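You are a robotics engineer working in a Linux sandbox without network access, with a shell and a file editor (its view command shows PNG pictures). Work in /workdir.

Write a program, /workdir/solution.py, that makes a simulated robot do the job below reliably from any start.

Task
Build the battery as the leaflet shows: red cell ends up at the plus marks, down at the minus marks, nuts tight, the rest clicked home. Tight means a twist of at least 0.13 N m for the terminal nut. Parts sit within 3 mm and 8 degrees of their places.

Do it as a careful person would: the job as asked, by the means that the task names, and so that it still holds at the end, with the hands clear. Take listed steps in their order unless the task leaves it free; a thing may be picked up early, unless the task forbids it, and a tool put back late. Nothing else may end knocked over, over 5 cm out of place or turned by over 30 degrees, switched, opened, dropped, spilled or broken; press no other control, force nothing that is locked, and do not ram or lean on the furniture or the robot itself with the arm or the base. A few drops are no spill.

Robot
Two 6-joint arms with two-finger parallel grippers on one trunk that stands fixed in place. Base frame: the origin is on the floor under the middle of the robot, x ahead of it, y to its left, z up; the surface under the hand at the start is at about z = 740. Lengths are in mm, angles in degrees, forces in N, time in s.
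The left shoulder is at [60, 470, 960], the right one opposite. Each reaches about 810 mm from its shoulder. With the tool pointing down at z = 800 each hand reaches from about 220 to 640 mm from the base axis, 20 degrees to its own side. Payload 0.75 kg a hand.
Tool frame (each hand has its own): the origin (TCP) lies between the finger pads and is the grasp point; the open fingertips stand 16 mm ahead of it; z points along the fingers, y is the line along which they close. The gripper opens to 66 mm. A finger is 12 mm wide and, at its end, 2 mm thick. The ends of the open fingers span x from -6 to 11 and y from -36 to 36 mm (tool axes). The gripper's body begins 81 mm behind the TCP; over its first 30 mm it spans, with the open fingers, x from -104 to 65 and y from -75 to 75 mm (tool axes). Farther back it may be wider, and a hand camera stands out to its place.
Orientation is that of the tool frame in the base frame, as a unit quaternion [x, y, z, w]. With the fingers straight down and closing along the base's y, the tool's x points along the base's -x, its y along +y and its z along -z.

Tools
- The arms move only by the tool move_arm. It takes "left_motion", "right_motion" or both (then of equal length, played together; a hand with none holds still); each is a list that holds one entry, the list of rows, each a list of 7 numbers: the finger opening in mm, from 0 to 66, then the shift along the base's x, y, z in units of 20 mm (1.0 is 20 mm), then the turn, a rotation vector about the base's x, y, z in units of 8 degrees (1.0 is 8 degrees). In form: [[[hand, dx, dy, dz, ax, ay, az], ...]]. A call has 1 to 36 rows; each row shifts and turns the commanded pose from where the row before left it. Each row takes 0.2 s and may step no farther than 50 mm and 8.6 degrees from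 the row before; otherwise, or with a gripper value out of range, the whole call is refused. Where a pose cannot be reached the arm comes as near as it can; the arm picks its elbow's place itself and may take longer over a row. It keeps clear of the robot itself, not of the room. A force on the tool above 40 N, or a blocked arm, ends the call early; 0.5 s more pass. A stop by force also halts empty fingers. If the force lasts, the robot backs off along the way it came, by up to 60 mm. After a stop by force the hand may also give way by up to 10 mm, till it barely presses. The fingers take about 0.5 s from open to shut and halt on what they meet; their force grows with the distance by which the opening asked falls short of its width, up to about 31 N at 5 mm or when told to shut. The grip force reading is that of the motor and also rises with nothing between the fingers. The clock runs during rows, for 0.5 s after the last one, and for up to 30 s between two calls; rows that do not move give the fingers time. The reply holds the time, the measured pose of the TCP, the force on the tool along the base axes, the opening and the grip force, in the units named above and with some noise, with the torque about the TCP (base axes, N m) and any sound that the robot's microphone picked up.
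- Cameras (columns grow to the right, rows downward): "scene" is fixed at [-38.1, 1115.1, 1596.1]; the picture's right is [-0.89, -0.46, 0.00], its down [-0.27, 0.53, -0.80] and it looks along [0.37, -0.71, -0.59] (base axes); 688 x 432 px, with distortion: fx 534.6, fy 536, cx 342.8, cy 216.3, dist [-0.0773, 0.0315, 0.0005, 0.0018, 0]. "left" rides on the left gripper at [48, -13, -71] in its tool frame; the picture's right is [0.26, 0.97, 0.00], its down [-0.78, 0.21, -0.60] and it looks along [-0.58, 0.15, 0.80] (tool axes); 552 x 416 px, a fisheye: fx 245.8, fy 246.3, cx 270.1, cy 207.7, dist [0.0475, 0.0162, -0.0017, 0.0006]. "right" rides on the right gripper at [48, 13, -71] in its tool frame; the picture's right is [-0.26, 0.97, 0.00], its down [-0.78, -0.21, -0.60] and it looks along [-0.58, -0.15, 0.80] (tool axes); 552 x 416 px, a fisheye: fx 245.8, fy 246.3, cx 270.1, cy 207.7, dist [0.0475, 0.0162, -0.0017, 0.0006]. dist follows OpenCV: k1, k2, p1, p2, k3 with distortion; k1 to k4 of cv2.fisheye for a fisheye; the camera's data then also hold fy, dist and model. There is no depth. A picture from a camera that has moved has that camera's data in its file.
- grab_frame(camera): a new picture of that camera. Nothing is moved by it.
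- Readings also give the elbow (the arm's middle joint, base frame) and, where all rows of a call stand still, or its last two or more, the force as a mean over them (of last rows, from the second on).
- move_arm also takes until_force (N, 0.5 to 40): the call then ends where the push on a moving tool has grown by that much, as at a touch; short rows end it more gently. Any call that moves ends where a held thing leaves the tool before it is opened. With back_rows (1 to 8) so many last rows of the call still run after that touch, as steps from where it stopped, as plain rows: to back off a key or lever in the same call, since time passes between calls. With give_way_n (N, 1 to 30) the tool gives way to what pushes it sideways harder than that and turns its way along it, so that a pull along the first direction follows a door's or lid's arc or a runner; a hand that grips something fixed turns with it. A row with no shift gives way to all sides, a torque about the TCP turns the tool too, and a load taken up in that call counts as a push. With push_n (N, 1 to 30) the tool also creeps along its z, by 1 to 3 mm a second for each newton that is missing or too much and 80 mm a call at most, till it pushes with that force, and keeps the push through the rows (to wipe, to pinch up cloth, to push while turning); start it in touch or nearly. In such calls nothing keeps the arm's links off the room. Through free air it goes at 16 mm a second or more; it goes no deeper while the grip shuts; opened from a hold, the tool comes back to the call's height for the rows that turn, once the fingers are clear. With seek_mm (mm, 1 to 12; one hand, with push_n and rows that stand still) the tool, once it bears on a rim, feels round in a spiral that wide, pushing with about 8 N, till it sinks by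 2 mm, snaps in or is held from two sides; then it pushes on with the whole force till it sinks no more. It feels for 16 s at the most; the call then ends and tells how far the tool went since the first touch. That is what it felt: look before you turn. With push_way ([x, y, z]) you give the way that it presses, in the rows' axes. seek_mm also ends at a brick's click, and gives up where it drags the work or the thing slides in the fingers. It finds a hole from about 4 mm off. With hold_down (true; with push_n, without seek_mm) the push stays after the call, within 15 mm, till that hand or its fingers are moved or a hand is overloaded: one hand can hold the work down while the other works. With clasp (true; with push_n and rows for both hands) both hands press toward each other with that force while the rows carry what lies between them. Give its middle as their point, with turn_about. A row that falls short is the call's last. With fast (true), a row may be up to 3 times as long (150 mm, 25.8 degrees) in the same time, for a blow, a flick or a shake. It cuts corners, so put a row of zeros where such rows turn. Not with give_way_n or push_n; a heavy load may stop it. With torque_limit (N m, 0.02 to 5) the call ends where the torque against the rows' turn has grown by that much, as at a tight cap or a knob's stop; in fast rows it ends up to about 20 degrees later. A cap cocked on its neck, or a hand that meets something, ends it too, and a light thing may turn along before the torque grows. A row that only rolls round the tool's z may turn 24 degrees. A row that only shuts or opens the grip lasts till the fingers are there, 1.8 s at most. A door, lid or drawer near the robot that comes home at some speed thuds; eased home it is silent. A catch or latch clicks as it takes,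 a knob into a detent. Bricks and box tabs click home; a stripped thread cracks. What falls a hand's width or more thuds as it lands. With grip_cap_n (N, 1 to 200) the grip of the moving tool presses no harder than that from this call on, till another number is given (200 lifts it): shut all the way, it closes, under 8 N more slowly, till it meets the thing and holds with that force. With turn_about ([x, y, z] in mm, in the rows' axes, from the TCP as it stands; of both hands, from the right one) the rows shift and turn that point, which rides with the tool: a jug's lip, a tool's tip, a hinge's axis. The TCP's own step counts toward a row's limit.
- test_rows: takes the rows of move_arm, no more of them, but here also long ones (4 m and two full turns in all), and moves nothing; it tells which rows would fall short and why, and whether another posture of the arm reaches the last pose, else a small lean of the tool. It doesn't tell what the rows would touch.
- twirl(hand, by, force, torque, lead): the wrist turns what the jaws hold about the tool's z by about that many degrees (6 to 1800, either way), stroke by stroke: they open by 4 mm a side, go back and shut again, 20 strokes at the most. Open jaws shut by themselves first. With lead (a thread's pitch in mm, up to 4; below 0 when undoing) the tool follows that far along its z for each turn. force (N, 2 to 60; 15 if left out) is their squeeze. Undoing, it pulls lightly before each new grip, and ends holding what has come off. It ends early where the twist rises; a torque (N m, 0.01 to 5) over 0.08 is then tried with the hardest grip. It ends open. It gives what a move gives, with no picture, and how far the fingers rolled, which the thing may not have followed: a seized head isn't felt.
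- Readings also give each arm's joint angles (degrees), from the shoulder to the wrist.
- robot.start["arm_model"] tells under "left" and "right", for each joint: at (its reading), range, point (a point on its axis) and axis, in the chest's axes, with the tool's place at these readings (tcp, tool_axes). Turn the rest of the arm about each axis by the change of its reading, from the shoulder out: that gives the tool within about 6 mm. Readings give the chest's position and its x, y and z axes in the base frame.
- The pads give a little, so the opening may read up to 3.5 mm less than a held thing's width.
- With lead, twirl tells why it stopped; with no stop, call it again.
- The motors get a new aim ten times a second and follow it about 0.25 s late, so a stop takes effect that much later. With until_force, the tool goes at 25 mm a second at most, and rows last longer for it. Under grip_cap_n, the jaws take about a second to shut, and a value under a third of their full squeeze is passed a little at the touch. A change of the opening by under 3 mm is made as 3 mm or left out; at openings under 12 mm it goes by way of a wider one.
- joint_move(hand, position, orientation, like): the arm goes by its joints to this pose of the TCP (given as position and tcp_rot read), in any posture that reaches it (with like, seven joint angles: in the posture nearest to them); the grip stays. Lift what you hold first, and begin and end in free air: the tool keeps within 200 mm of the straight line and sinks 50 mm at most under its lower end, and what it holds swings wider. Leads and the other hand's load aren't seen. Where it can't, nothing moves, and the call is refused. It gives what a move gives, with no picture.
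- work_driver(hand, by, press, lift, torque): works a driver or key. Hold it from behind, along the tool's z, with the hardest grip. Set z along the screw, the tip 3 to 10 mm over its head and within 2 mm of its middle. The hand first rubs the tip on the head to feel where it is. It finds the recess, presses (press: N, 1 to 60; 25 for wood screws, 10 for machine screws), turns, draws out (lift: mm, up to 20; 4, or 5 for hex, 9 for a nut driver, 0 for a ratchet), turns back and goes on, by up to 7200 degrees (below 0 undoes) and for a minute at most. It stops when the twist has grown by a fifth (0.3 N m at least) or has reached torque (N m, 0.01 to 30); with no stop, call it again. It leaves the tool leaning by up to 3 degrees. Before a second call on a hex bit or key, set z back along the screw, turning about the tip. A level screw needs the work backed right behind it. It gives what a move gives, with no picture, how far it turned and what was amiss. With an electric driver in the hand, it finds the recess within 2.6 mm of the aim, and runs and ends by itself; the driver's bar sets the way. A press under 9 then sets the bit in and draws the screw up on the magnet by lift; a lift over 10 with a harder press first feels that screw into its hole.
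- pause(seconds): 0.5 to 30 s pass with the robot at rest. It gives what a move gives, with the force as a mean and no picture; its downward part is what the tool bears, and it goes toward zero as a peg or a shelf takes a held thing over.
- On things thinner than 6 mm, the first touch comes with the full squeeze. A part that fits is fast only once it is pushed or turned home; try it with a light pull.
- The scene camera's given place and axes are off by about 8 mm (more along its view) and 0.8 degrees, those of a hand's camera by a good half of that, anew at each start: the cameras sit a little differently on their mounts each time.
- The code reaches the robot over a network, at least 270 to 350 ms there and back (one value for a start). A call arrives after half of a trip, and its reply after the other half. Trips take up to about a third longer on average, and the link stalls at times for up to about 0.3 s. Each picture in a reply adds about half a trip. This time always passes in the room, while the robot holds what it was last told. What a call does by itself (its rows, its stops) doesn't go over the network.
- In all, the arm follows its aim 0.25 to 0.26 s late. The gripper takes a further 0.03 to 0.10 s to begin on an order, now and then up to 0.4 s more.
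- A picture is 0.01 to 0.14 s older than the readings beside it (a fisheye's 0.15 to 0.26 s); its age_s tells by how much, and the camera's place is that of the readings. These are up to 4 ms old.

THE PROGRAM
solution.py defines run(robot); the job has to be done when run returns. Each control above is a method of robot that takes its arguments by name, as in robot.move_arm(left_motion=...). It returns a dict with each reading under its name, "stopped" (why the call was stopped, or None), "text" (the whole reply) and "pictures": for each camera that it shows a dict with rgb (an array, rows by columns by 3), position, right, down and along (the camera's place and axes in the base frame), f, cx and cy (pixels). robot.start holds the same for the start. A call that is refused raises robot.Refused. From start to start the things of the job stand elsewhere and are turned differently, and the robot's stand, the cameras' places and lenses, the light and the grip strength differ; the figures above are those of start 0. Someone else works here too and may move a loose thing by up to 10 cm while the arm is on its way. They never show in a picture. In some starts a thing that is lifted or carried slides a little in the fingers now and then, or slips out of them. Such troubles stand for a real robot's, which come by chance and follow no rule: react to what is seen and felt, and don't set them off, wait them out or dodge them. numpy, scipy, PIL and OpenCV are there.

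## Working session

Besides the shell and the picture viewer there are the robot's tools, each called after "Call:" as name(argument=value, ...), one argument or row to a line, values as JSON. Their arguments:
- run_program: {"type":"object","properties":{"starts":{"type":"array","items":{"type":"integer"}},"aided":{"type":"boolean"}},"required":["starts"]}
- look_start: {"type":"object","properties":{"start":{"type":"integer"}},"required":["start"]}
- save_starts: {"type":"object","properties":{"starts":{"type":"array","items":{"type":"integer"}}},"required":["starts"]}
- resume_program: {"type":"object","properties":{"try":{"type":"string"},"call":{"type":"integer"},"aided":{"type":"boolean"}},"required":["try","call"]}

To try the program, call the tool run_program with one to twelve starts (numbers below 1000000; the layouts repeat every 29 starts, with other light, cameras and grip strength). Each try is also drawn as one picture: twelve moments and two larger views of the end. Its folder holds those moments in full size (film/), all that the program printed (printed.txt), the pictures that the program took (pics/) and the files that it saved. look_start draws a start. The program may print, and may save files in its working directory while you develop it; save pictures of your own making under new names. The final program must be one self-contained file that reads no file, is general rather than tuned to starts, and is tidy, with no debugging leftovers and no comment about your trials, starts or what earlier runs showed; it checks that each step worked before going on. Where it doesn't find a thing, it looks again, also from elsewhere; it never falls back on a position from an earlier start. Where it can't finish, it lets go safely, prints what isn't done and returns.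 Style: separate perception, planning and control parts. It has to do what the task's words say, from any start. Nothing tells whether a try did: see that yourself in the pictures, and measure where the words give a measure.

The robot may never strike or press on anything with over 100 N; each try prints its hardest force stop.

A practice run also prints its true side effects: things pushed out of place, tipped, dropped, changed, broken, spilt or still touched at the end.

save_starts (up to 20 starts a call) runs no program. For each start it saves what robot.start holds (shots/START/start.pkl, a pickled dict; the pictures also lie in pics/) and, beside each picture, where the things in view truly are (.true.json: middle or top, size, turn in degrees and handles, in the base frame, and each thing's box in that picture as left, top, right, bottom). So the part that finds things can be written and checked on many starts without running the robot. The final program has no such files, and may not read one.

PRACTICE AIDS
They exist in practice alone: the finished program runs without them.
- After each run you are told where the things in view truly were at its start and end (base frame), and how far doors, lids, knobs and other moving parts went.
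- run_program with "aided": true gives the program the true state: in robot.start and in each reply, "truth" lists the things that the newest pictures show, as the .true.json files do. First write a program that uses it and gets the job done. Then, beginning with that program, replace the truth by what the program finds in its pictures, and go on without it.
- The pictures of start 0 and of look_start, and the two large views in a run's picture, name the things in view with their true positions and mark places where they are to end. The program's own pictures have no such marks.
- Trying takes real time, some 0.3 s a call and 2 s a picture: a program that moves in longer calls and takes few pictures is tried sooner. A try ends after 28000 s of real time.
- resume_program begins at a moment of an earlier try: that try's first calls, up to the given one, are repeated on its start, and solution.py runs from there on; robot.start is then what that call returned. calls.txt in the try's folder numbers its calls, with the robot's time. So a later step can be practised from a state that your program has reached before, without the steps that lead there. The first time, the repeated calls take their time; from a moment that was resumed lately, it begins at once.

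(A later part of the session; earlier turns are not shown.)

```bash
cd /workdir; cat src/20_vision.py src/45_survey.py
```

```text
# ======================================================================================
# PERCEPTION 1: pictures, colours and edge fitting
# ======================================================================================

MAT_COLOUR = np.array([140.0, 180.0, 155.0], np.float32)
SWELL = 0.3

# hue from, hue to, least and most saturation, least and most brightness; the mat sets the white point
COLOURS = {
    "red": (-22, 12, 0.42, 1.1, 0.22, 9),
    "orange": (13, 36, 0.42, 1.1, 0.22, 9),
    "peach": (4, 34, 0.25, 1.1, 0.25, 9),
    "amber": (28, 52, 0.50, 1.1, 0.25, 9),
    "yellow": (38, 74, 0.42, 1.1, 0.20, 9),
    "green": (112, 154, 0.38, 1.1, 0.14, 9),
    "teal": (160, 196, 0.40, 1.1, 0.14, 9),
    "blue": (203, 245, 0.42, 1.1, 0.18, 9),
    "slate": (168, 290, 0.03, 0.30, 0.33, 0.85),
    "mat": (118, 162, 0.13, 0.36, 0.30, 9),
    "white": (-999, 999, -1, 0.17, 0.66, 9),
    "steel": (-999, 999, -1, 0.11, 0.42, 9),
    "dark": (-999, 999, -1, 1.1, -1, 0.30),
}


def ramp(x, edge, width):
    return np.clip((x - edge) / width + 0.5, 0, 1)


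def hsv_of(rgb):
    flat = np.ascontiguousarray(rgb, np.float32).reshape(-1, 1, 3) / 255.0
    hsv = cv2.cvtColor(flat, cv2.COLOR_RGB2HSV).reshape(rgb.shape)
    return np.where(hsv[..., 0] > 300, hsv[..., 0] - 360, hsv[..., 0]), hsv[..., 1], hsv[..., 2]


def likeness(hsv, colour):
    """How much (0 to 1) each pixel looks like the named colour."""
    hue, sat, val = hsv
    h0, h1, s0, s1, v0, v1 = COLOURS[colour]
    return (ramp(hue, h0, 8) * ramp(-hue, -h1, 8) * ramp(sat, s0, 0.14) * ramp(-sat, -s1, 0.1)
            * ramp(val, v0, 0.1) * ramp(-val, -v1, 0.16))


def shade(rgb, kind):
    """A value for each pixel that falls by 1 or more across a clear edge of this kind."""
    if kind in ("hole", "bright"):
        return np.log(rgb.sum(-1) + 20) * (-1.4 if kind == "hole" else 4.0)
    if kind == "warm":
        return 14 * (rgb[..., 0] - rgb[..., 1]) / (rgb.sum(-1) + 90)
    return -5 * hsv_of(rgb)[1] if kind == "pale" else likeness(hsv_of(rgb), kind)


def mat_colour(rgb):
    """The colour that the green mat has in a raw picture; None if little of it shows."""
    pixels = rgb[::4, ::4].reshape(-1, 3).astype(np.float32) + 1
    logs = np.log(pixels)
    a, b = logs[:, 1] - logs[:, 0], logs[:, 1] - logs[:, 2]
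    green = (a + b > 0.17) & (a > 0) & (a < 0.6) & (b > -0.1) & (b < 0.35) & (pixels[:, 1] > 60)
    counts, a_edges, b_edges = np.histogram2d(a[green], b[green], 40, ((0, 0.8), (-0.3, 0.5)))
    i, j = np.unravel_index(cv2.GaussianBlur(counts, (0, 0), 1.2).argmax(), counts.shape)
    mat = green & (np.abs(a - a_edges[i] - 0.01) < 0.06) & (np.abs(b - b_edges[j] - 0.01) < 0.06)
    return np.median(pixels[mat], 0) if mat.mean() > 0.08 else None


class View:
    """A colour-balanced picture, its lens, the camera's pose and the bodies that block its sight."""

    def __init__(self, picture, eye, mat, blinds=(), side=None, motors=None):
        self.eye, self.blinds, self.layers = eye, list(blinds), {}
        self.side, self.motors = side, motors
        self.rgb = cv2.GaussianBlur(picture["rgb"].astype(np.float32) * (MAT_COLOUR / mat), (0, 0), 0.6)
        self.focal = np.array([picture["f"], picture.get("fy", picture["f"])])
        self.centre = np.array([picture["cx"], picture["cy"]])
        self.dist = np.asarray(picture["dist"], float)
        self.fisheye = picture["model"] == "fisheye"
        self.size = np.array(self.rgb.shape[1::-1])

    def hsv(self):
        return hsv_of(self.rgb)

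    def without_picture(self):
        bare = copy.copy(self)
        bare.rgb, bare.hsv, bare.layers = None, None, None
        return bare

    def layer(self, kind):
        """A blurred map that is high on the inner side of edges of this kind."""
        if kind not in self.layers:
            raw = self.rgb / 100 if kind == "any" else shade(self.rgb, kind) * (1 if kind in COLOURS else 0.6)
            self.layers[kind] = cv2.GaussianBlur(raw.astype(np.float32), (0, 0), 1.2)
        return self.layers[kind]

    def lens(self, p):
        """Pixels of points given in the camera's frame."""
        k = self.dist
        if self.fisheye:
            radial = np.maximum(np.hypot(p[..., 0], p[..., 1]), 1e-9)
            angle = np.arctan2(radial, p[..., 2])
            a2 = np.minimum(angle * angle, 3.0)
            xy = p[..., :2] * (angle * (1 + a2 * (k[0] + a2 * (k[1] + a2 * (k[2] + a2 * k[3])))) / radial)[..., None]
        else:
            x, y = p[..., 0] / p[..., 2], p[..., 1] / p[..., 2]
            r2 = x * x + y * y
            swell = 1 + r2 * (k[0] + r2 * (k[1] + r2 * k[4]))
            xy = np.stack([x * swell + 2 * k[2] * x * y + k[3] * (r2 + 2 * x * x),
                           y * swell + k[2] * (r2 + 2 * y * y) + 2 * k[3] * x * y], -1)
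        return xy * self.focal + self.centre

    def project(self, points):
        return self.lens(carry(inverse(self.eye), points))

    def rays(self, pixels):
        """Unit directions, in the outer frame, of n x 2 pixels."""
        flat = ((np.asarray(pixels, float) - self.centre) / self.focal).reshape(-1, 1, 2)
        undo = cv2.fisheye.undistortPoints if self.fisheye else cv2.undistortPoints
        xy = undo(flat, np.eye(3), self.dist).reshape(-1, 2)
        return unit(np.column_stack([xy, np.ones(len(xy))])) @ self.eye[:3, :3].T

    def on_level(self, pixels, z):
        """Where the rays of these pixels meet the level plane at height z."""
        rays = self.rays(pixels)
        return self.eye[:3, 3] + rays * ((z - self.eye[2, 3]) / np.minimum(rays[:, 2:], -1e-3))

    def inside(self, pixels, border=4):
        within = ((pixels > border) & (pixels < self.size - 1 - border)).all(-1)
        if self.fisheye:
            within &= np.linalg.norm(pixels - self.size / 2, axis=-1) < 0.505 * self.size[0] - border
        return within

    def sees(self, points, others=(), margin=1.0):
        """Which points lie in the picture with nothing in front of them."""
        seen = self.inside(self.project(points))
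        for solid in self.blinds + list(others):
            seen &= ~solid.hides(self.eye[:3, 3], points, margin)
        return seen

    def sample(self, pixels, image=None):
        image = self.rgb if image is None else image
        flat = pixels.reshape(-1, 2).astype(np.float32)
        rows = np.concatenate([flat, np.zeros((512 - len(flat) % 512, 2), np.float32)]).reshape(-1, 512, 2)
        values = cv2.remap(image, rows, None, cv2.INTER_LINEAR, borderMode=cv2.BORDER_REPLICATE)
        return values.reshape(-1, *image.shape[2:])[:len(flat)].reshape(*pixels.shape[:-1], *image.shape[2:])


class Edges:
    """Points on a body's edges: place, direction along and across (outward), and the kind of contrast.

    A kind is the colour on the inner side; "hole" is darker inside, "bright" lighter, "pale" greyer,
    "warm" redder. A kind with a question mark is only preferred: a shiny face mirrors what is near it.
    """

    def __init__(self, points=None, along=None, across=None, kind="any"):
        self.points = np.zeros((0, 3)) if points is None else np.asarray(points, float)
        self.along = np.broadcast_to(np.zeros(3) if along is None else along, self.points.shape)
        self.across = np.broadcast_to(np.zeros(3) if across is None else across, self.points.shape)
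        self.kinds = np.broadcast_to(np.asarray(kind, "U8"), len(self.points))

    def __len__(self):
        return len(self.points)

    def __getitem__(self, keep):
        return Edges(self.points[keep], self.along[keep], self.across[keep], self.kinds[keep])

    def __add__(self, other):
        return Edges(*(np.concatenate([getattr(self, name), getattr(other, name)])
                       for name in ("points", "along", "across", "kinds")))

    def moved(self, frame):
        rot = frame[:3, :3].T
        return Edges(carry(frame, self.points), self.along @ rot, self.across @ rot, self.kinds)

    def unhidden(self, eye, solids, margin=-0.4):
        keep = np.ones(len(self), bool)
        for solid in solids:
            keep &= ~solid.hides(eye, self.points, margin)
        return self[keep]

    def in_picture(self, view):
        """Pixels and outward pixel normals of edges given in the view's outer frame."""
        pixels = view.project(self.points)
        along = unit(view.project(self.points + 0.1 * self.along) - pixels)
        normals = along[:, ::-1] * [1, -1]
        outward = ((view.project(self.points + 0.1 * self.across) - pixels) * normals).sum(1)
        return pixels, normals * np.where(outward < 0, -1, 1)[:, None]


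def line_edges(a, b, across, kind, spacing=2.0):
    a, b = np.asarray(a, float), np.asarray(b, float)
    count = max(2, int(norm(b - a) / spacing))
    shares = (np.arange(count) + 1.0) / (count + 1)
    return Edges(a + shares[:, None] * (b - a), unit(b - a), unit(across), kind)


def ring_edges(centre, radius, kind, count=24, inward=False):
    angles = (np.arange(count) + 0.5) * 2 * np.pi / count
    out = np.column_stack([np.cos(angles), np.sin(angles), np.zeros(count)])
    return Edges(centre + radius * out, np.cross(EZ, out), -out if inward else out, kind)


def frame_edges(xs, ys, z, kind, spacing=2.0):
    """The four sides of a level rectangle."""
    edges = Edges()
    for end, sign in ((0, -1), (1, 1)):
        edges += line_edges([xs[end], ys[0], z], [xs[end], ys[1], z], sign * EX, kind, spacing)
        edges += line_edges([xs[0], ys[end], z], [xs[1], ys[end], z], sign * EY, kind, spacing)
    return edges


def rod_sides(eye, x, y, radius, zs, kind, spacing=2.0):
    """The two straight outlines of an upright cylinder, as seen from eye."""
    to_eye = np.array([eye[0] - x, eye[1] - y, 0.0])
    edges = Edges()
    if norm(to_eye) > radius * 1.3:
        for sign in (-1, 1):
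            out = bearing(heading(to_eye) + sign * math.degrees(math.acos(radius / norm(to_eye))))
            foot = np.array([x, y, 0.0]) + radius * out
            edges += line_edges(foot + zs[0] * EZ, foot + zs[1] * EZ, out, kind, spacing)
    return edges


def rod_rim(eye, centre, radius, up, kind, count=24, near_kind=None):
    """The rim of an upright cylinder's end (up: 1 top, -1 bottom) where it is outline, else as near_kind."""
    ring = ring_edges(np.asarray(centre, float), radius, kind, count)
    facing = (unit(eye - ring.points) * ring.across).sum(1)
    if (eye[2] - centre[2]) * up > 0:
        edges = ring[facing < 0.03]
        if near_kind:
            edges += ring_edges(np.asarray(centre, float), radius, near_kind, count)[facing > 0.12]
        return edges
    return Edges(ring.points, ring.along, ring.across + up * EZ, kind)[facing > 0.03]


def rod_edges(eye, radius, zs, kind, count=24, near_kind=None):
    """The whole outline of a cylinder round the z axis."""
    return (rod_sides(eye, 0, 0, radius, zs, kind) + rod_rim(eye, zs[0] * EZ, radius, -1, kind, count, near_kind)
            + rod_rim(eye, zs[1] * EZ, radius, 1, kind, count, near_kind))


def bore_edges(eye, x, y, radius, zs, kind, count=18):
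    """The outline of what shows through a round hole."""
    edges = Edges()
    for z, other in (zs, zs[::-1]):
        ring = ring_edges(np.array([x, y, z]), radius, kind, count, inward=True)
        through = ring.points + (eye - ring.points) * (other - z) / (eye[2] - z + 1e-6)
        edges += ring[np.hypot(through[:, 0] - x, through[:, 1] - y) < radius + 0.1]
    return edges


def box_edges(eye, xs, ys, zs, kind, crease=None, spacing=2.0):
    """The outline of a box as seen from eye; with crease, also the edges between two visible faces."""
    limits = np.array([xs, ys, zs], float)
    faces = {(axis, end): (eye[axis] - limits[axis, end]) * (2 * end - 1) for axis in range(3) for end in (0, 1)}
    edges = Edges()
    for first, second in itertools.combinations(faces, 2):
        shown = int(faces[first] > 0) + int(faces[second] > 0)
        if first[0] == second[0] or not shown or (shown == 2 and not crease):
            continue
        if shown == 2 and min(faces[first], faces[second]) < 0.15 * norm(eye - limits.mean(1)):
            continue
        ends, across = limits.T.copy(), np.zeros(3)
        for axis, end in (first, second):
            ends[:, axis], across[axis] = limits[axis, end], 2 * end - 1
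        if shown == 2:
            across[second[0]] = 0
        edges += line_edges(*ends, across, kind if shown == 1 else crease, spacing)
    return edges


def contrast(inner, outer, kinds):
    """How well (0 to 1) the colours on the two sides of each edge suit its kind."""
    suits = np.ones(inner.shape[:-1], np.float32)
    for kind in np.unique(kinds[kinds != "any"]):
        rows, name = kinds == kind, kind.rstrip("?")
        suits[rows] = np.clip(shade(inner[rows], name) - shade(outer[rows], name), 0 if name == kind else 0.5, 1)
    return suits


def search_edges(view, pixels, normals, kinds, reach, lenience):
    """Along each normal, the offset in pixels of the best suited edge, and how sure it is (0 to 1)."""
    offsets = np.arange(-2 * reach - 4, 2 * reach + 4.5) / 2
    line = pixels[:, None] + offsets[None, :, None] * normals[:, None]
    sideways = (normals[:, ::-1] * [1, -1])[:, None]
    profile = sum(view.sample(line + step * sideways) for step in (-1.2, 0, 1.2)) / 3
    slope = np.linalg.norm(profile[:, 5:-3] - profile[:, 3:-5], axis=-1)
    offsets = offsets[4:-4]
    sure = np.maximum(contrast(profile[:, :-8], profile[:, 8:], kinds), lenience) * slope / (slope + 8)
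    peak = np.zeros_like(sure, bool)
    peak[:, 1:-1] = (slope[:, 1:-1] >= slope[:, :-2]) & (slope[:, 1:-1] > slope[:, 2:])
    merit = sure * peak * np.sqrt(slope) * np.exp(-0.5 * (offsets / (0.8 * reach + 0.5))**2)
    best = np.clip(merit.argmax(1), 1, len(offsets) - 2)
    rows = np.arange(len(best))
    before, at, after = (slope[rows, best + k] for k in (-1, 0, 1))
    fine = np.clip(0.5 * (before - after) / np.minimum(before - 2 * at + after, -1e-6), -0.5, 0.5)
    return offsets[best] + 0.5 * fine, (sure * peak)[rows, best]


class Fit:
    """A fitted pose, its covariance in its own frame, and how sure each of the expected edges is there."""

    def __init__(self, frame, covariance, sure=(0.0,)):
        self.pose, self.covariance, self.found = frame, covariance, int(np.count_nonzero(sure))
        self.expected, self.support = len(sure), self.found / len(sure)
        self.merit = 0.5 * (self.support + float(np.mean(sure))) + 0.0015 * min(self.found, 80)

    def good(self, support=0.55, found=12):
        return self.support >= support and self.found >= found


def best_fit(fits):
    return max(fits, key=lambda fit: fit.merit)


def visible_edges(view, shape, frame, others=()):
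    """The edges of a shape at this pose that the view should show, in the shape's own frame.

    Edges that run away from the eye are thinned out as much as they look shortened.
    """
    eye = carry(inverse(frame), view.eye[:3, 3])
    edges = shape(eye)
    lengths = np.linalg.norm(np.cross(edges.along, unit(edges.points - eye)), axis=1)
    edges = edges[np.diff(np.round(np.cumsum(lengths)), prepend=0) > 0]
    return edges[view.sees(carry(frame, edges.points), others)] if len(edges) else edges


def scan(view, shape, frames, shifts, others=()):
    """Tries each pose at each shift; returns the best score and pose."""
    best = (-1.0, frames[0])
    for frame in frames:
        edges = visible_edges(view, shape, frame, others)
        if len(edges) < 6:
            continue
        edges = edges[np.linspace(0, len(edges) - 1, min(len(edges), 90)).astype(int)].moved(frame)
        normals = edges.in_picture(view)[1]
        pixels = view.project(edges.points[None] + shifts[:, None])
        score = np.zeros(len(shifts))
        for kind in np.unique(edges.kinds):
            rows, layer = edges.kinds == kind, view.layer(kind.rstrip("?"))
            step = (view.sample(pixels[:, rows] - 2.2 * normals[rows], layer)
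                    - view.sample(pixels[:, rows] + 2.2 * normals[rows], layer))
            step = np.minimum(np.linalg.norm(step, axis=-1), 0.4) if kind == "any" else np.clip(step, -0.4, 0.8)
            score += step.sum(1) / (len(edges) + 20)
        if score.max() > best[0]:
            best = (float(score.max()), shifted(frame, shifts[score.argmax()]))
    return best


def grid(step, *reaches):
    """Shifts on a regular grid; each reach is a vector out to the grid's border."""
    spans = [np.linspace(-1, 1, 2 * int(math.ceil(norm(reach) / step)) + 1) for reach in reaches]
    return np.array(list(itertools.product(*spans))) @ np.array(reaches, float)


def fit_pose(sights, start, spread, expect=None, reaches=(5, 3, 2), others=(), lenience=0.0):
    """Moves a body from start until its edges lie on those of the pictures.

    sights lists (view, shape) pairs. spread holds the six deviations, or the covariance, of the
    pose that is expected (start, unless given), in the body's own frame. Blur makes light things
    look a little larger or smaller; that swell is fitted along with the pose. With lenience, edges
    of the wrong colours count a little as well.
    """
    expect = start if expect is None else expect
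    spread = np.asarray(spread, float)
    prior = np.eye(7) / SWELL**2
    prior[:6, :6] = np.linalg.inv(spread if spread.ndim == 2 else np.diag(spread**2))
    frame, swell = start, 0.0
    for reach in reaches:
        marks = []
        for view, shape in sights:
            edges = visible_edges(view, shape, frame, others)
            if len(edges):
                pixels, normals = edges.moved(frame).in_picture(view)
                offset, sure = search_edges(view, pixels, normals, edges.kinds, reach, lenience)
                marks.append((view, edges, pixels + offset[:, None] * normals, normals, sure * (sure > 0.2)))
        if not marks:
            return Fit(frame, np.linalg.inv(prior)[:6, :6])
        sure = np.concatenate([mark[4] for mark in marks])
        kinds = np.concatenate([mark[1].kinds for mark in marks])
        swells = np.where(np.isin(kinds, ("hole", "dark", "dark?")), -1.0, kinds != "any")

        def misses(trial):
            return swell * swells + np.concatenate([((view.project(carry(trial, edges.points)) - at) * normals).sum(1)
                                                    for view, edges, at, normals, _ in marks])

        miss = misses(frame)
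        slopes = np.column_stack([(misses(frame @ nudge(0.05 * axis)) - miss) / 0.05 for axis in np.eye(6)] + [swells])
        for scale in (0.6, 0.4, 0.3, 0.25):
            weights = sure / (1 + (miss / (scale * reach))**2)**2 / 0.7**2
            normal = slopes.T @ (weights[:, None] * slopes) + prior
            step = -np.linalg.solve(normal, slopes.T @ (weights * miss) + prior @ np.r_[offset_of(frame, expect), swell])
            frame, swell = frame @ nudge(step[:6]), swell + step[6]
            miss = misses(frame)
    return Fit(frame, np.linalg.inv(normal)[:6, :6], sure * (np.abs(miss) < 1.2))


# ======================================================================================
# PERCEPTION 5: what lies where on the table, and where there is room
# ======================================================================================

TABLE_X, TABLE_Y = (185.0, 800.0), (-640.0, 680.0)
TALLEST = 105
# Nothing of a colour stands higher than this above the table
COLOUR_HEIGHTS = {"teal": 76, "red": 76, "green": 46, "yellow": 38, "blue": 33, "orange": 26, "white": 16, "mat": 0}
Blob = collections.namedtuple("Blob", "colour pixel size on_mat whole")


class Glance:
    """What is kept of a picture: its coloured blobs and, for each pixel, how high the thing there can be."""

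    def __init__(self, view, known=()):
        masks = {colour: (likeness(view.hsv, colour) > 0.5).astype(np.uint8) for colour in [*COLOUR_HEIGHTS, "slate"]}
        heights = np.full(view.rgb.shape[:2], TALLEST, np.uint8)
        for colour, height in COLOUR_HEIGHTS.items():
            heights[masks[colour] > 0] = height
        self.heights = cv2.dilate(cv2.medianBlur(heights, 5), np.ones((3, 3), np.uint8))
        hidden = cv2.morphologyEx((view.hsv[2] < 0.24).astype(np.uint8), cv2.MORPH_OPEN, np.ones((13, 13), np.uint8))
        self.blobs = [blob for colour, mask in masks.items() if colour not in ("white", "mat")
                      for blob in self.find_blobs(colour, mask, masks["mat"], hidden)]
        if self.blobs and known:
            floor = view.on_level([blob.pixel for blob in self.blobs], TABLE)
            behind = np.any([solid.hides(view.eye[:3, 3], floor, 4) for solid in known], 0)
            self.blobs = list(itertools.compress(self.blobs, ~behind))
        self.view = view.without_picture()

    @staticmethod
    def find_blobs(colour, mask, mat, hidden):
        if colour == "slate":
            mask = cv2.morphologyEx(mask, cv2.MORPH_OPEN, np.ones((2, 2), np.uint8))
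        joined = cv2.morphologyEx(mask, cv2.MORPH_CLOSE, np.ones((5, 5) if colour == "slate" else (3, 3), np.uint8))
        count, labels, stats, middles = cv2.connectedComponentsWithStats(joined)
        for label in range(1, count):
            x, y, w, h, size = stats[label]
            if size >= 14:
                window = np.s_[max(y - 6, 0):y + h + 6, max(x - 6, 0):x + w + 6]
                blob = (labels[window] == label).astype(np.uint8)
                rim = cv2.dilate(blob, np.ones((11, 11), np.uint8)) > blob
                cut = min(x, y) < 2 or x + w > mask.shape[1] - 2 or y + h > mask.shape[0] - 2
                yield Blob(colour, middles[label], size, mat[window][rim].mean() > 0.1,
                           not cut and hidden[window][rim].mean() < 0.06)

    def shows_free(self, points):
        pixels = self.view.project(points)
        columns, rows = np.clip(np.round(pixels).astype(int), 0, self.view.size - 1).T
        return self.view.inside(pixels) & (points[:, 2] - TABLE > self.heights[rows, columns])

    def spots(self, mark):
        """Each blob that suits a mark, with its place and the uncertainty of that."""
        for blob in self.blobs:
            if blob.colour == mark.colour:
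                at = self.view.on_level([blob.pixel], TABLE + mark.height)[0]
                ray = at - self.view.eye[:3, 3]
                area = blob.size * (norm(ray) / self.view.focal[0])**2
                if (TABLE_X[0] < at[0] < TABLE_X[1] and TABLE_Y[0] < at[1] < TABLE_Y[1] and -ray[2] > 0.45 * norm(ray)
                        and mark.least * (1 if blob.whole else 0.4) < area < mark.most):
                    yield blob, at, (4 + 0.02 * norm(ray)**2 / -ray[2] + 0.1 * math.sqrt(area)) * (2 - blob.whole)


class Table:
    """All glances at the table so far."""

    def __init__(self):
        self.glances = []

    def free(self, points):
        """Which points some picture shows to be in free air."""
        free = points[:, 2] - TABLE > TALLEST
        for glance in reversed(self.glances):
            if free.all():
                break
            free[~free] = glance.shows_free(points[~free])
        return free

    def candidates(self, kind):
        """Places where such a part seems to lie, with how well the pictures agree on each, best first."""
        found = []
        for rank, mark in enumerate(kind.marks):
            spots = sorted(((spread, index, blob, at) for index, glance in enumerate(self.glances)
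                            for blob, at, spread in glance.spots(mark)), key=lambda spot: spot[0])
            while spots:
                near = [norm(at - spots[0][3]) < spots[0][0] + spread for spread, _, _, at in spots]
                group = list(itertools.compress(spots, near))
                spots = [spot for spot, taken in zip(spots, near) if not taken]
                at = np.average([spot[3] for spot in group], 0, [spot[0]**-2 for spot in group])
                seen = {spot[1] for spot in group}
                against = [index for index, glance in enumerate(self.glances)
                           if index not in seen and glance.shows_free(at[None] - mark.height * 0.4 * EZ)[0]]
                votes = min(len(seen), 3) + any(spot[2].on_mat for spot in group) - 1.5 * rank
                found.append((votes - min(len(against), 3), at))
        return sorted(found, key=lambda candidate: -candidate[0])

    def forget(self, kind, at, radius):
        for glance, mark in itertools.product(self.glances, kind.marks):
            gone = [id(blob) for blob, place, spread in glance.spots(mark) if norm((place - at)[:2]) < radius + spread]
            glance.blobs = [blob for blob in glance.blobs if id(blob) not in gone]
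```

```bash
cd /workdir; cat src/50_planning.py
```

```text
# ======================================================================================
# PLANNING 1: holds, stances and routes of the hands
# ======================================================================================

SAFE_HEIGHT = TALLEST + 12
TRUNK_FRONT, TRUNK_TOP, LEAFLET_FOOT = 192.0, 852.0, 710.0
TRUNK = Solid.box((-100, TRUNK_FRONT - 20), (-400, 400), (0, TRUNK_TOP - 20))
MEETING_POINT = np.array([370.0, 0.0, 975.0])
PASS_COST, PUT_DOWN_COST = 5.0, 10.0
JOINT_MARGIN = np.array([4, 2.5, 4, 4, 4, 4])
OTHER = {"left": "right", "right": "left"}

Hold = collections.namedtuple("Hold", "tool width cost")
Stance = collections.namedtuple("Stance", "cost side hold tool opening")
Passing = collections.namedtuple("Passing", "cost frame hold")
Push = collections.namedtuple("Push", "cost side tools frames")
NO_STANCE = Stance(math.inf, None, None, None, None)


def cheapest(options, default=NO_STANCE):
    return min(options, key=lambda option: option.cost, default=default)


def tips_at(point, rot):
    return pose(point - rot @ TIP, rot)


@functools.cache
def holds_of(kind):
    """The tool's poses in a part's frame from which it can take the part."""
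    holds = []
    for pinch in kind.pinches:
        for lean, roll in itertools.product(pinch.leans, (0, 180) if len(kind.twins) == 1 else (0,)):
            rot = turn(pinch.axis * lean) @ turn_onto(EY, pinch.axis) @ DOWN @ turn(EZ * roll)
            tool = tips_at(pinch.point + rot[:, 2] * (4 - 2.5 * abs(math.sin(math.radians(2 * lean)))), rot)
            body = [solid.distance(carry(inverse(tool), kind.corners)).min() for solid in HAND_BODY]
            beside = distance_to(kind.solids, carry(tool, hand_points(round(pinch.width + 14))))
            if min(body) > 6 and beside.min() > 0.04 * kind.radius:
                holds.append(Hold(tool, pinch.width, pinch.cost))
    return holds


def strain(side, tool):
    """How awkward a pose is for an arm; infinite if it cannot take the pose and lift from it."""
    span = max(norm(wrist_of(side, tool) + lift * EZ) for lift in (0, 35))
    if span > LONGEST_SPAN - 3:
        return math.inf
    x, _, z = carry(tool, hand_points(50)).T
    if ((x < TRUNK_FRONT) & (z < TRUNK_TOP)).any():
        return math.inf
    q = joints_for(side, tool)
    if not within_limits(q, JOINT_MARGIN) or q[4] < 12 or span < 200:
        return math.inf
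    return (0.05 * max(span - 540, 0) + 0.02 * max(300 - span, 0) + 0.1 * max(30 - q[4], 0)
            + 0.02 * max(abs(q[3]) - 60, 0) + 0.004 * abs(q[5])
            + 0.15 * max((x - 0.25 * (z - TABLE)).max() - LEAFLET_FOOT, 0))


class Room:
    """Tells how crowded the hand would be: by known solids, and by what the pictures do not show to be free.

    own holds the solids of the part that the hand is after, failed the poses in which it had no luck.
    """

    def __init__(self, table, solids, own=(), failed=()):
        self.table, self.solids, self.own, self.failed = table, list(solids), list(own), list(failed)

    def blocked(self, points):
        unknown = np.flatnonzero(points[:, 2] < TABLE + TALLEST)
        unknown = unknown[distance_to(self.solids + self.own, points[unknown]) > 3]
        blocked = np.zeros(len(points), bool)
        blocked[unknown] = ~self.table.free(points[unknown] + 2 * EZ)
        return blocked

    def crowding(self, tools, opening):
        hand = hand_points(round(opening))
        points = np.concatenate([carry(tool, hand) for tool in tools])
        margin = np.tile(0.06 * (TIP[2] - hand[:, 2]), len(tools))
        clearance = np.minimum(distance_to(self.solids, points), points[:, 2] - TABLE + 2 - 0.5 * margin) - margin
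        clearance = clearance.reshape(len(tools), -1).min(1)
        cost = np.where(clearance < 0, math.inf, 0.7 * np.maximum(3 - clearance, 0))
        possible = np.repeat(clearance >= 0, len(hand))
        blocked = np.zeros(len(points))
        blocked[possible] = self.blocked(points[possible])
        for failed in self.failed:
            cost += [3 * all(norm(off) < 25 for off in gap(failed, tool)) for tool in tools]
        return cost + 0.8 * blocked.reshape(len(tools), -1).sum(1)


def from_above(tool):
    return tool[2, 2] < -0.45 and abs(tool[2, 1]) < 0.45


def best_stance(side, hold, frames, room, spares, cant=0):
    """The best way for an arm to have a hold on a part at one of these poses, its fingers open by a spare.

    With a cant the hand also leans sideways, and the part squares itself as the fingers shut.
    """
    tools = [turned_about(hold.tool, turn(hold.tool[:3, 0] * cant), carry(hold.tool, 10 * EZ))] * len(frames)
    tools = list(filter(from_above, map(np.matmul, frames, tools)))
    costs = np.array([strain(side, tool) + 0.04 * angle_between(tool[:3, 2], -EZ) + hold.cost for tool in tools])
    tools, costs = list(itertools.compress(tools, costs < math.inf)), costs[costs < math.inf]
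    options = []
    for rank, spare in enumerate(spares if tools else ()):
        opening = min(hold.width + spare, OPEN)
        totals = costs + room.crowding(tools, opening) + rank + 0.2 * abs(cant)
        options.append(Stance(totals.min(), side, hold, tools[totals.argmin()], opening))
    return cheapest(options)


def twins_at(kind, frame):
    return [frame @ twin for twin in kind.twins]


def outline_of(kind, frame):
    """Points all over what a part covers of the table."""
    low, high = kind.corners.min(0), kind.corners.max(0)
    spans = [np.linspace(a, b, 2 + int(b - a) // 12) for a, b in zip(low, high)]
    points = carry(frame, list(itertools.product(*spans)))
    return np.unique(np.round(points[:, :2]), axis=0)


def hands_clash(first, second):
    """Whether two hands with these holds on one part come too near each other, open or shut."""
    for (one, other), spare in itertools.product(((first, second), (second, first)), (0, 12)):
        points = carry(inverse(other.tool) @ one.tool, hand_points(round(one.width + spare)))
        if (distance_to(finger_solids(other.width), points).min() < 1.5 or distance_to(HAND_BODY, points).min() < 15):
            return True
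    return False


def best_meeting(side, kind, hold, other_hold):
    """The best pose in the air at which the other hand can take a part over, and its hold."""
    options = []
    for twin in kind.twins[::3] if kind.is_round else kind.twins:
        second = other_hold._replace(tool=twin @ other_hold.tool)
        ways = hold.tool[:3, 2], second.tool[:3, 2]
        if angle_between(*ways) < 115 or hands_clash(hold, second):
            continue
        middle = (hold.tool[:3, 3] + second.tool[:3, 3]) / 2
        for roll in range(0, 360, 30):
            rot = turn(EY * roll) @ turn_onto(ways[0] - ways[1], -SIGN[side] * EY)
            frame = pose(MEETING_POINT - rot @ middle, rot)
            cost = 0.02 * (180 - angle_between(*ways))
            for who, tool in ((side, frame @ hold.tool), (OTHER[side], frame @ second.tool)):
                cost += strain(who, tool) + 3 * max(tool[2, 2], 0) + 0.02 * kind.radius * abs(tool[2, 0])
            options.append(Passing(cost, frame, second))
    return cheapest(options, Passing(math.inf, None, None))


class Ways:
    """The ways on to a seat from a hold: straight there, through the other hand, or by way of the table.

    The last is the dearer, the more often the part has been put down already.
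    """

    def __init__(self, seat, housing, room, put_downs=0):
        self.seat, self.room, self.put_downs = seat, room, put_downs
        self.frames = twins_at(seat.kind, shifted(housing @ seat.pose, seat.release * EZ))
        self.ends = {side: sorted((self.direct(side, hold) for hold in holds_of(seat.kind)), key=lambda end: end.cost)
                     for side in SIDES}

    def direct(self, side, hold):
        lean = angle_between((self.frames[0] @ hold.tool)[:3, 2], -EZ)
        if lean > self.seat.most_lean:
            return NO_STANCE
        stance = best_stance(side, hold, self.frames, self.room, (6,))
        cost = stance.cost + 0.04 * lean
        if self.seat.kind is CELL:
            sight = angle_between(carry(hold.tool, nominal_mount(side)[:3, 3]) - CELL.middle, self.seat.pose[2, :3])
            cost += 0.7 * max(17 - sight, 0)
        return stance._replace(cost=cost)

    def next_holds(self, side):
        """The arms and holds with which the part should be taken again after this arm has put it down."""
        ends = [end for ends in self.ends.values() for end in ends if end.cost < math.inf]
        usable = [end for end in ends if put_down_cost(self.seat.kind, end.hold, -0.6) < math.inf]
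        return sorted(usable, key=lambda end: end.cost - 0.5 * (end.side == side))[:6]

    def passing(self, side, hold):
        options = []
        for end in self.ends[OTHER[side]][:3]:
            if end.cost < math.inf:
                meeting = best_meeting(side, self.seat.kind, hold, end.hold)
                options.append(meeting._replace(cost=meeting.cost + end.cost + PASS_COST))
        return cheapest(options, Passing(math.inf, None, None))

    def aside(self, hold):
        return PUT_DOWN_COST * (1 + self.put_downs) + put_down_cost(self.seat.kind, hold)

    def cost(self, side, hold):
        direct = self.direct(side, hold).cost
        if direct < PASS_COST:
            return direct
        return min(direct, self.passing(side, hold).cost, self.aside(hold))


def fits_over_table(tool, steep=-0.69):
    """Whether the hand can have this pose over the plane z = 0, with its fingers side by side."""
    return tool[2, 2] < steep and abs(tool[2, 1]) < 0.1 and carry(tool, BODY_CORNERS)[:, 2].min() > 6.5


def put_down_cost(kind, hold, steep=-0.69):
    """The cost of the best rest in which a hand with this hold can have a part on the table."""
    costs = (cost for rest, cost in kind.rests for twin in kind.twins if fits_over_table(rest @ twin @ hold.tool, steep))
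    return min(costs, default=math.inf)


def plan_pick(kind, frame, room, onward, cant_sets=((0,), (-5, 5, -10, 10), (-15, 15))):
    """The best stance for taking a part; onward(side, hold) is the cost of what follows."""
    best, onward_costs = NO_STANCE, {}
    for cants in cant_sets:
        if best.cost > PUT_DOWN_COST + 4 * abs(cants[0]) or (kind.is_long and cants[0] > -15):
            stances = [best_stance(side, hold, twins_at(kind, frame), room, (14, 9), cant)
                       for side, hold, cant in itertools.product(SIDES, holds_of(kind), cants)]
            for stance in sorted(stances, key=lambda stance: stance.cost):
                if stance.cost < best.cost:
                    key = stance.side, id(stance.hold)
                    if key not in onward_costs:
                        onward_costs[key] = onward(stance.side, stance.hold)
                    best = cheapest([best, stance._replace(cost=stance.cost + onward_costs[key])])
    return best


def plan_touch(point, room, sides=SIDES):
    """The best stance for the shut fingertips at a point, from above."""
    frames = [flat_pose(point, yaw) for yaw in range(0, 360, 15)]
    holds = [Hold(tips_at(0 * EZ, turn(EY * lean) @ DOWN), 0, 0.05 * abs(lean)) for lean in range(-45, 46, 15)]
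    return cheapest(best_stance(side, hold, frames, room, (0,)) for side in sides for hold in holds)


def slide_step(kind, frame, point, step):
    """The motion of a part while one of its points is pushed by a short step."""
    lever = (point - carry(frame, kind.middle)) * [1, 1, 0]
    spin = np.cross(lever, step) / (0.6 * kind.radius**2 + lever @ lever)
    return shifted(turned_about(pose(), turn(np.degrees(spin)), point), step)


def hooks(kind, frame, way):
    """Places for the shut fingertips that slide a part one way: in one of its holes, or close behind it."""
    if kind is SPACER:
        return carry(frame, [(x - BLOCK_MIDDLE, y, 3) for x, y in HOLES])
    middle = np.array([*carry(frame, kind.middle)[:2], TABLE + min(1.3 * kind.middle[2], 19)])
    solids, across, places = placed(kind.solids, frame), np.cross(EZ, way), []
    for aside in np.linspace(-0.75, 0.75, 15) * kind.radius if kind.is_long else (0,):
        line = middle + across * aside + np.outer(np.arange(-kind.radius - 20, kind.radius), way)
        distances = distance_to(solids, line)
        met = np.argmax(distances < 0)
        broad = distance_to(solids, line[met] + 5 * way + np.outer((-5, 5), across)).max() < 0
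        if broad and distances[met - 16] > 12.5:
            places.append(line[met - 16])
    return places


def pushes_by(side, kind, frame, room):
    """The ways in which an arm can slide a part. The fingertips follow its turn, and straighten up as they come nearer."""
    outward = heading(carry(frame, kind.middle) - SHOULDER[side])
    solids, slack = ([], 7) if kind is SPACER else (placed(kind.solids, frame), 9)
    rots = [turn(EZ * (outward + skew)) @ turn(-EY * lean) @ DOWN @ turn(EZ * roll)
            for lean, skew in [(lean, 0) for lean in (0, 20, 30, 37, 43, 49)] + [(55, -15), (55, 15)]
            for roll in (-90, 0, 90)]
    for way in (bearing(heading(frame[:3, 1]) + angle) for angle in range(0, 360, 30)):
        for place in hooks(kind, frame, way):
            tools = [tips_at(place, rot) for rot in rots if strain(side, tips_at(place, rot)) < math.inf]
            tools = [tool for tool in tools if distance_to(solids, carry(tool, hand_points(0))).min() > 0]
            if not tools:
                continue
            costs = room.crowding(tools, 0) + [strain(side, tool) + 2 * tool[2, 2] for tool in tools]
            start, step = tools[costs.argmin()], slide_step(kind, frame, place + (slack + 6) * way, 10 * way)
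            straighten = turn_vector(turn_onto(start[:3, 2], -EZ))
            motions = list(itertools.accumulate([pose()] + [step] * 19, np.matmul))
            for rate in (0, 0.04):
                path = [tips_at(carry(motion, place + slack * way), turn(rate * k * straighten) @ start[:3, :3])
                        for k, motion in enumerate(motions)]
                strains = np.maximum.accumulate([strain(side, tool) for tool in path[3::2]])
                for count, worst in zip(range(4, 21, 2), strains):
                    frames = [motion @ frame for motion in motions[:count]]
                    yield Push(costs.min() + worst + 0.15 * count - 10 * rate, side, [start] + path[:count], frames)


def remoteness(kind, frame):
    """By how much an arm has to reach beyond its ease for the nearest hold on a part."""
    tools = [twin @ hold.tool for twin in twins_at(kind, frame)[::1 + kind.is_round] for hold in holds_of(kind)]
    tools = [tool for tool in tools if fits_over_table(shifted(tool, -TABLE * EZ), -0.6)]
    wrists = [(wrist_of(side, tool), tool[:3, 1]) for tool in tools for side in SIDES]
    reaches = [norm(wrist[:2]) - 0.3 * wrist[2] - 25 * abs(unit(wrist) @ closing) for wrist, closing in wrists]
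    return max(min(reaches, default=0) - 575, 0)


def plan_push(kind, frame, room, ahead=1):
    """How to slide a part that cannot be taken to where it can, looking so many more pushes ahead."""
    def with_room(push):
        swept = np.insert(np.vstack([outline_of(kind, each) for each in push.frames[1::2]]), 2, TABLE + 2, 1)
        blocked = room.blocked(swept) & (distance_to(room.own, swept) > 18) | (distance_to(room.solids, swept) < 5)
        return push._replace(cost=push.cost + 2 * blocked.sum() + room.crowding(push.tools[2::2], 0).max())

    def guess(push):
        return push.cost + 0.3 * remoteness(kind, push.frames[-1])

    def with_sequel(push):
        after = push.frames[-1]
        there = Room(room.table, room.solids, room.own + placed(kind.solids, after))
        left = remoteness(kind, after)
        nearer = left < remoteness(kind, frame) - 20
        sequel = min(plan_pick(kind, after, there, lambda *_: 0).cost, 20 if nearer else math.inf) + 0.5 * left
        if left and ahead:
            sequel = min(sequel, plan_push(kind, after, there, ahead - 1).cost)
        return push._replace(cost=push.cost + sequel)

    pushes = [push for side in SIDES for push in pushes_by(side, kind, frame, room) if push.cost < math.inf]
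    by_way = {}
    for push in sorted(map(with_room, sorted(pushes, key=guess)[:100 + 200 * ahead]), key=guess):
        by_way.setdefault(round(heading(gap(*push.tools[:2])[0])), push)
    best = cheapest(map(with_sequel, list(by_way.values())[:2 + 6 * ahead]), Push(math.inf, None, [], []))
    return best._replace(tools=best.tools[:12], frames=best.frames[:11])


def raised(side, tool, outline):
    """The pose lifted until the hand and its load clear everything on the table."""
    return within_reach(side, shifted(tool, max(TABLE + SAFE_HEIGHT - carry(tool, outline)[:, 2].min(), 0) * EZ))


def plan_route(side, q, target, outline):
    """Joint angles up to the safe height, across and straight down to a pose."""
    start, path = forward(side, q), [q]
    if raised(side, start, outline)[2, 3] > start[2, 3] + 3:
        path += straight_path(side, q, raised(side, start, outline), 25)
    above = raised(side, target, outline)
    for q in joint_path(side, path[-1], joints_for(side, above)):
        path.append(joints_for(side, raised(side, forward(side, q), outline), q))
    if above[2, 3] > target[2, 3] + 0.5:
        path += straight_path(side, path[-1], target, 25)
    return path[1:]


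def plan_view(side, mount, q, target, outline, solids, before, distance):
    """A safe pose from which the hand's camera sees a point past the solids, unlike the camera's poses before."""
    options, around = [], target + grid(20, 20 * EX, 20 * EY)
    solids = [solid for solid in solids + [TRUNK] if solid.distance(target) > 12]
    for lean, roll, slant in itertools.product((0, 15, 30, 45), range(0, 360, 45), (18, 28)):
        rot = turn(EZ * heading(target - SHOULDER[side])) @ turn(-EY * lean) @ DOWN @ turn(EZ * roll)
        ray = rot @ turn(-EY * slant) @ unit([0, 0.1 * SIGN[side], 1])
        if ray[2] > -0.5:
            continue
        tool = pose(target - ray * distance - rot @ mount[:3, 3], rot)
        back = max(TABLE + SAFE_HEIGHT - carry(tool, outline)[:, 2].min(), 0) / -ray[2]
        tool = shifted(tool, -ray * back)
        cost = (0.3 * strain(side, tool) + 0.02 * back + 0.05 * max(angle_between(ray, -EZ) - 22, 0) + 0.01 * lean
                + 0.004 * np.abs(joints_for(side, tool) - q).max() + 0.02 * slant)
        if cost < math.inf:
            cost += 8 * np.mean(np.any([solid.hides(carry(tool, mount[:3, 3]), around, 0) for solid in solids], 0))
        for eye in before:
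            cost += 0.1 * max(35 - angle_between(ray, target - eye[:3, 3]), 0)
            cost += 0.03 * max(70 - norm(gap(eye, tool @ mount)[1]), 0)
        options.append(Stance(cost, side, None, tool, OPEN))
    return cheapest(options)
```

```bash
cd /workdir/runs; f(){ awk -v a=$2 -v b=$3 '{ if (match($0,/#[0-9]+/)) { n=substr($0,RSTART+1,RLENGTH-1)+0; if (n>=a && n<=b) print } }' $1/log.txt | grep -v "housing" | cut -c1-175; echo; }; f 044_start85 910 1030; f 044_start59 875 905; f 044_start61 465 505
```

```text
  #910 twist -118.9 18.7 31.0 [-2.2 -4.0 11.1] 90.4
  #914 seated nut s214 sup 0.86 37 [279.1 -22.4 833.6] err [-0.9 -1.4 1.6] tilt 1/0 [-0.3 0.3 1.3 -0.7 -0.3 0.0]
  #917 look cover s215 sup 0.95 106 [653.2 -68.4 754.7] err [0.2 1.6 -0.3] tilt 4/0 yaw 0.5 
  #919 again cover s216 sup 1.00 113 [650.9 -68.4 753.9] err [-2.1 1.6 -1.1] tilt 4/0 yaw 0.4 
  #919 pick inf None None 
  #919 push 10.9 right [698.6 -118.1 759.0] [0.5 0.6 -0.6] [629.5 -80.4 759.0] [608.2 -23.5 740.0] 77.5
  #922 hover cover s217 sup 1.00 12 [651.1 -68.6 754.9] err [-1.9 1.4 -0.1] tilt 3/0 yaw 0.4 
  #927 hooked [3.1 0.7 6.5] [-2.2 -1.5 2.5]
!! #927 Trouble something is in the way at the cover | complete:222 fit:234 bring:203 fetch:193 pick:173 push:219
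  #931 look cover s218 sup 0.88 98 [652.1 -68.2 753.6] err [0.1 0.8 -1.4] tilt 3/0 yaw 0.5 
  #934 again cover s219 sup 1.00 113 [650.3 -67.8 754.0] err [-1.7 1.2 -1.0] tilt 3/0 yaw 0.3 
  #934 pick inf None None 
  #934 push 10.6 right [651.5 -137.4 759.0] [0.5 0.3 -0.8] [610.5 -49.0 759.0] [650.9 -1.0 740.0] 61.0
  #936 hover cover s220 sup 1.00 99 [651.2 -67.7 754.8] err [-0.8 1.3 -0.2] tilt 1/0 yaw 0.1 
  #940 hooked [-0.2 0.1 -1.7] [-8.3 -4.1 2.9]
** #941 moved battery cover [650.   2. 755.] 72.0 0
  #941 pushed [-41.2 87.7 -2.7] [-9.0 -7.7 2.6]
  #945 look cover s221 sup 1.00 114 [649.8 3.4 753.0] err [-0.2 1.4 -2.0] tilt 1/0 yaw -0.0 
  #949 again cover s222 sup 1.00 99 [649.7 3.9 755.0] err [-0.3 1.9 -0.0] tilt 0/0 yaw 0.1 
  #949 pick inf None None 
  #949 push 12.1 left [652.0 77.9 759.0] [0.5 -0.7 -0.6] [640.4 40.7 759.0] [647.6 -24.4 740.0] 77.9
  #952 hover cover s223 sup 0.63 45 [648.9 3.7 757.1] err [-1.1 1.7 2.1] tilt 1/0 yaw -0.1 
  #957 hooked [0.6 -0.8 -1.3] [1.7 -1.3 1.8]
** #958 moved battery cover [645. -20. 755.] 82.0 0
  #958 pushed [-11.4 -39.0 1.0] [-9.4 5.4 3.9]
  #963 look cover s224 sup 1.00 114 [642.8 -19.4 755.6] err [-2.2 1.6 0.6] tilt 1/0 yaw 0.1 
  #965 again cover s225 sup 0.98 106 [644.6 -20.0 754.2] err [-0.4 1.0 -0.8] tilt 1/0 yaw 0.2 
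  #965 pick inf None None 
  #965 push 9.9 right [680.8 -73.6 759.0] [0.6 0.5 -0.7] [642.3 -67.2 759.0] [629.3 -9.7 740.0] 67.3
  #967 hover cover s226 sup 0.97 58 [642.3 -19.9 755.5] err [-2.7 1.1 0.5] tilt 1/0 yaw 0.3 
  #972 hooked [3.6 1.8 7.6] [-1.0 0.0 3.3]
!! #972 Trouble something is in the way at the cover | complete:222 fit:234 bring:203 fetch:193 pick:173 push:219
  #976 look cover s227 sup 0.99 112 [642.5 -19.6 755.6] err [-2.5 1.4 0.6] tilt 0/0 yaw -0.1 
  #979 again cover s228 sup 1.00 110 [643.5 -20.7 754.1] err [-1.5 0.3 -0.9] tilt 0/0 yaw -0.1 
  #979 pick 14.1 right 66.0 [0.3 0.6 -0.7]
  #981 hover cover s229 sup 0.97 102 [642.6 -18.9 755.8] err [-2.4 2.1 0.8] tilt 0/0 yaw -0.0 
  #986 grip 57.3 55 [3.0 -0.9 -0.1 -15.2 0.5 -0.0]
** #987 moved battery cover [649. -19. 872.] 80.0 2
  #988 held cover s230 sup 0.92 73 [647.3 -16.2 872.9] err [-1.7 2.8 -0.1] tilt 5/2 yaw 0.9 [3.3 8.3 1.5 6.5 -0.3 7.8]
  #988 ways 5.4 inf inf
  #990 held cover s231 sup 0.86 67 [339.3 6.9 878.8] err [-1.7 1.9 0.8] tilt 1/2 yaw 0.1 [0.1 -0.1 0.0 -0.1 0.1 -0.0]
  #992 held cover s232 sup 0.91 72 [276.7 4.0 869.5] err [-2.3 -1.0 0.5] tilt 1/3 yaw 0.0 [-2.0 0.2 0.2 0.6 -0.3 -0.0]
  #992 place [0.9 0.9 41.7]
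  #996 held cover s233 sup 0.86 68 [273.9 5.4 858.4] err [-2.1 -0.6 0.4] tilt 1/3 yaw 1.0 [0.1 0.1 0.0 0.3 0.0 -0.0]
  #996 place [-0.9 -2.0 30.8]
  #1000 held cover s234 sup 0.86 68 [276.8 4.0 858.6] err [-2.2 -1.0 0.6] tilt 1/2 yaw 0.9 [0.0 0.1 -0.1 0.3 0.1 -0.0]
  #1000 place [1.0 1.5 30.9]
  #1004 lower 23.2 [-1.1 0.9 25.5] F [0.1 0.7 2.6]
  #1005 lower 18.5 [-0.7 0.2 19.5] F [-0.6 0.2 3.1]
  #1006 lower 12.5 [-1.7 -0.0 15.2] F [0.6 1.3 1.9]
  #1007 lower 8.2 [-1.1 0.4 10.3] F [0.4 1.0 3.0]
  #1008 lower 3.3 [0.2 1.5 4.9] F [0.4 -0.1 1.8]
  #1009 lower -1.5 [-0.5 1.6 1.6] F [0.9 0.6 2.8]
  #1010 lower -1.5 [-0.6 1.7 1.6] F [1.7 -0.6 3.5]
  #1011 lower -1.4 [-0.3 0.2 0.1] F [-0.8 -1.1 4.3]
  #1012 push 9 [-0.1 0.1 -0.5] [-0.1 0.1 9.0]
  #1013 push 15 [-0.5 -0.4 -0.9] [-2.5 -0.6 15.0]
  #1014 push 20 [-0.5 -0.9 -1.8] [-2.2 0.1 19.0]
   #1015 move_arm 2139.6 ['heard: snap']
  #1015 push 25 [0.6 -1.4 -4.4] [-2.4 1.8 20.4]
  #1019 seated cover s235 sup 0.95 96 [276.9 5.5 827.6] err [-2.1 -1.5 0.6] tilt 1/1 yaw 0.0 [0.2 0.2 0.4 -0.9 0.1 -0.3]
  #1022 look fuse s236 sup 0.99 104 [584.5 -266.5 743.0]  
  #1024 again fuse s237 sup 0.88 91 [585.0 -267.0 741.7]  
  #1024 pick 11.0 right 43 [0.3 -0.0 -1.0]
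  #1026 hover fuse s238 sup 0.86 89 [583.7 -267.2 744.4]  
  #1029 grip 27.9 29 [0.7 1.1 -0.4 0.1 0.2 -0.1]

  #876 seated nut s213 sup 0.84 37 [285.9 -19.1 833.1] err [2.9 -1.1 1.1] tilt 0/0 [-0.3 0.2 0.6 -0.3 -0.6 0.0]
  #879 look cover s214 sup 1.00 106 [658.8 -89.6 756.7] err [3.8 -2.6 1.7] tilt 0/0 yaw -0.1 
  #881 again cover s215 sup 1.00 115 [657.9 -89.2 756.3] err [2.9 -2.2 1.3] tilt 0/0 yaw -0.0 
  #881 pick 10.0 right 66.0 [0.4 0.5 -0.8]
  #883 hover cover s216 sup 0.97 83 [657.8 -88.7 756.6] err [2.8 -1.7 1.6] tilt 0/0 yaw 0.3 
!! #888 Trouble something is in the way at the cover | complete:222 fit:234 bring:203 fetch:193 pick:167 take:198
  #892 look cover s217 sup 1.00 106 [658.8 -89.2 756.4] err [3.8 -2.2 1.4] tilt 0/0 yaw -0.0 
  #894 again cover s218 sup 1.00 115 [657.7 -88.8 756.7] err [2.7 -1.8 1.7] tilt 0/0 yaw -0.0 
  #894 pick 7.8 right 66.0 [0.4 0.5 -0.8]
  #896 hover cover s219 sup 1.00 106 [657.7 -88.6 757.1] err [2.7 -1.6 2.1] tilt 0/0 yaw 0.2 
  #901 grip 54.0 55 [1.5 -0.0 -0.8 -0.2 0.3 -0.2]
** #902 moved battery cover [655. -86. 869.] 54.0 0
  #903 held cover s220 sup 0.97 96 [657.5 -87.4 870.8] err [2.5 -1.4 0.8] tilt 0/0 yaw 0.4 [0.4 0.0 -0.0 -0.1 -0.2 -0.1]
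** #904 moved battery cover [280.  69. 875.] 101.0 0
  #905 held cover s221 sup 0.99 98 [282.2 68.5 875.2] err [2.2 -0.5 0.2] tilt 0/0 yaw 0.1 [-0.1 0.1 0.0 0.2 -0.1 0.0]

  #466 seated cell s128 sup 0.97 33 [331.6 -31.2 779.6] err [-0.4 -4.2 0.6] tilt 180/180 [0.3 0.1 -0.8 0.1 -0.5 0.0]
  #470 look spacer s129 sup 0.84 142 [708.8 230.7 750.8] err [4.8 -8.3 4.8] tilt 1/0 yaw -0.1 
  #472 again spacer s130 sup 0.93 118 [707.8 232.3 749.3] err [3.8 -6.7 3.3] tilt 0/0 yaw 0.1 
  #472 pick 12.5 left 66.0 [0.4 -0.0 -0.9]
  #474 hover spacer s131 sup 0.94 117 [707.5 231.8 750.0] err [3.5 -7.2 4.0] tilt 0/0 yaw 0.0 
  #477 grip 28.1 55 [-1.0 3.2 -3.0 9.6 0.0 0.3]
!! #478 Trouble the fingers missed the spacer | complete:222 fit:234 bring:203 fetch:193 pick:167 take:199 close_on:162
  #482 look spacer s132 sup 0.84 140 [711.0 211.8 750.0] err [4.0 -9.2 4.0] tilt 0/0 yaw 0.1 
  #484 again spacer s133 sup 0.85 109 [710.9 213.8 749.4] err [3.9 -7.2 3.4] tilt 0/0 yaw 0.1 
  #484 pick 12.9 left 66.0 [0.4 -0.1 -0.9]
  #486 hover spacer s134 sup 0.84 126 [712.2 213.1 751.1] err [5.2 -7.9 5.1] tilt 1/0 yaw 0.0 
  #489 grip 28.8 55 [-0.3 -5.0 -0.6 -9.5 -0.4 -0.2]
!! #490 Trouble the fingers missed the spacer | complete:222 fit:234 bring:203 fetch:193 pick:167 take:199 close_on:162
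  #494 look spacer s135 sup 0.93 144 [713.1 199.1 749.7] err [5.1 -7.9 3.7] tilt 0/0 yaw -0.8 
  #496 again spacer s136 sup 0.83 131 [712.0 198.6 749.4] err [4.0 -8.4 3.4] tilt 0/0 yaw -0.9 
  #496 pick 15.0 left 66.0 [0.6 0.1 -0.8]
  #498 hover spacer s137 sup 0.79 77 [711.8 199.7 750.6] err [3.8 -7.3 4.6] tilt 1/0 yaw -0.7 
  #503 grip 54.0 55 [0.9 -0.3 0.3 -0.3 0.2 -0.1]
** #504 moved cell spacer [707. 208. 853.] -168.0 1
  #505 held spacer s138 sup 0.84 36 [709.5 200.6 855.6] err [2.5 -7.4 2.6] tilt 1/1 yaw 0.1 [-0.0 0.1 -0.8 -0.6 -0.1 0.1]
  #505 ways inf inf 10.0
  #505 aside 9.2 [0.4 0.9 -0.3 353.3 0.7 -0.5 -0.6 175.7 -0.6 0.0 -0.8 758.6 0.0 0.0 0.0 1.0]
```

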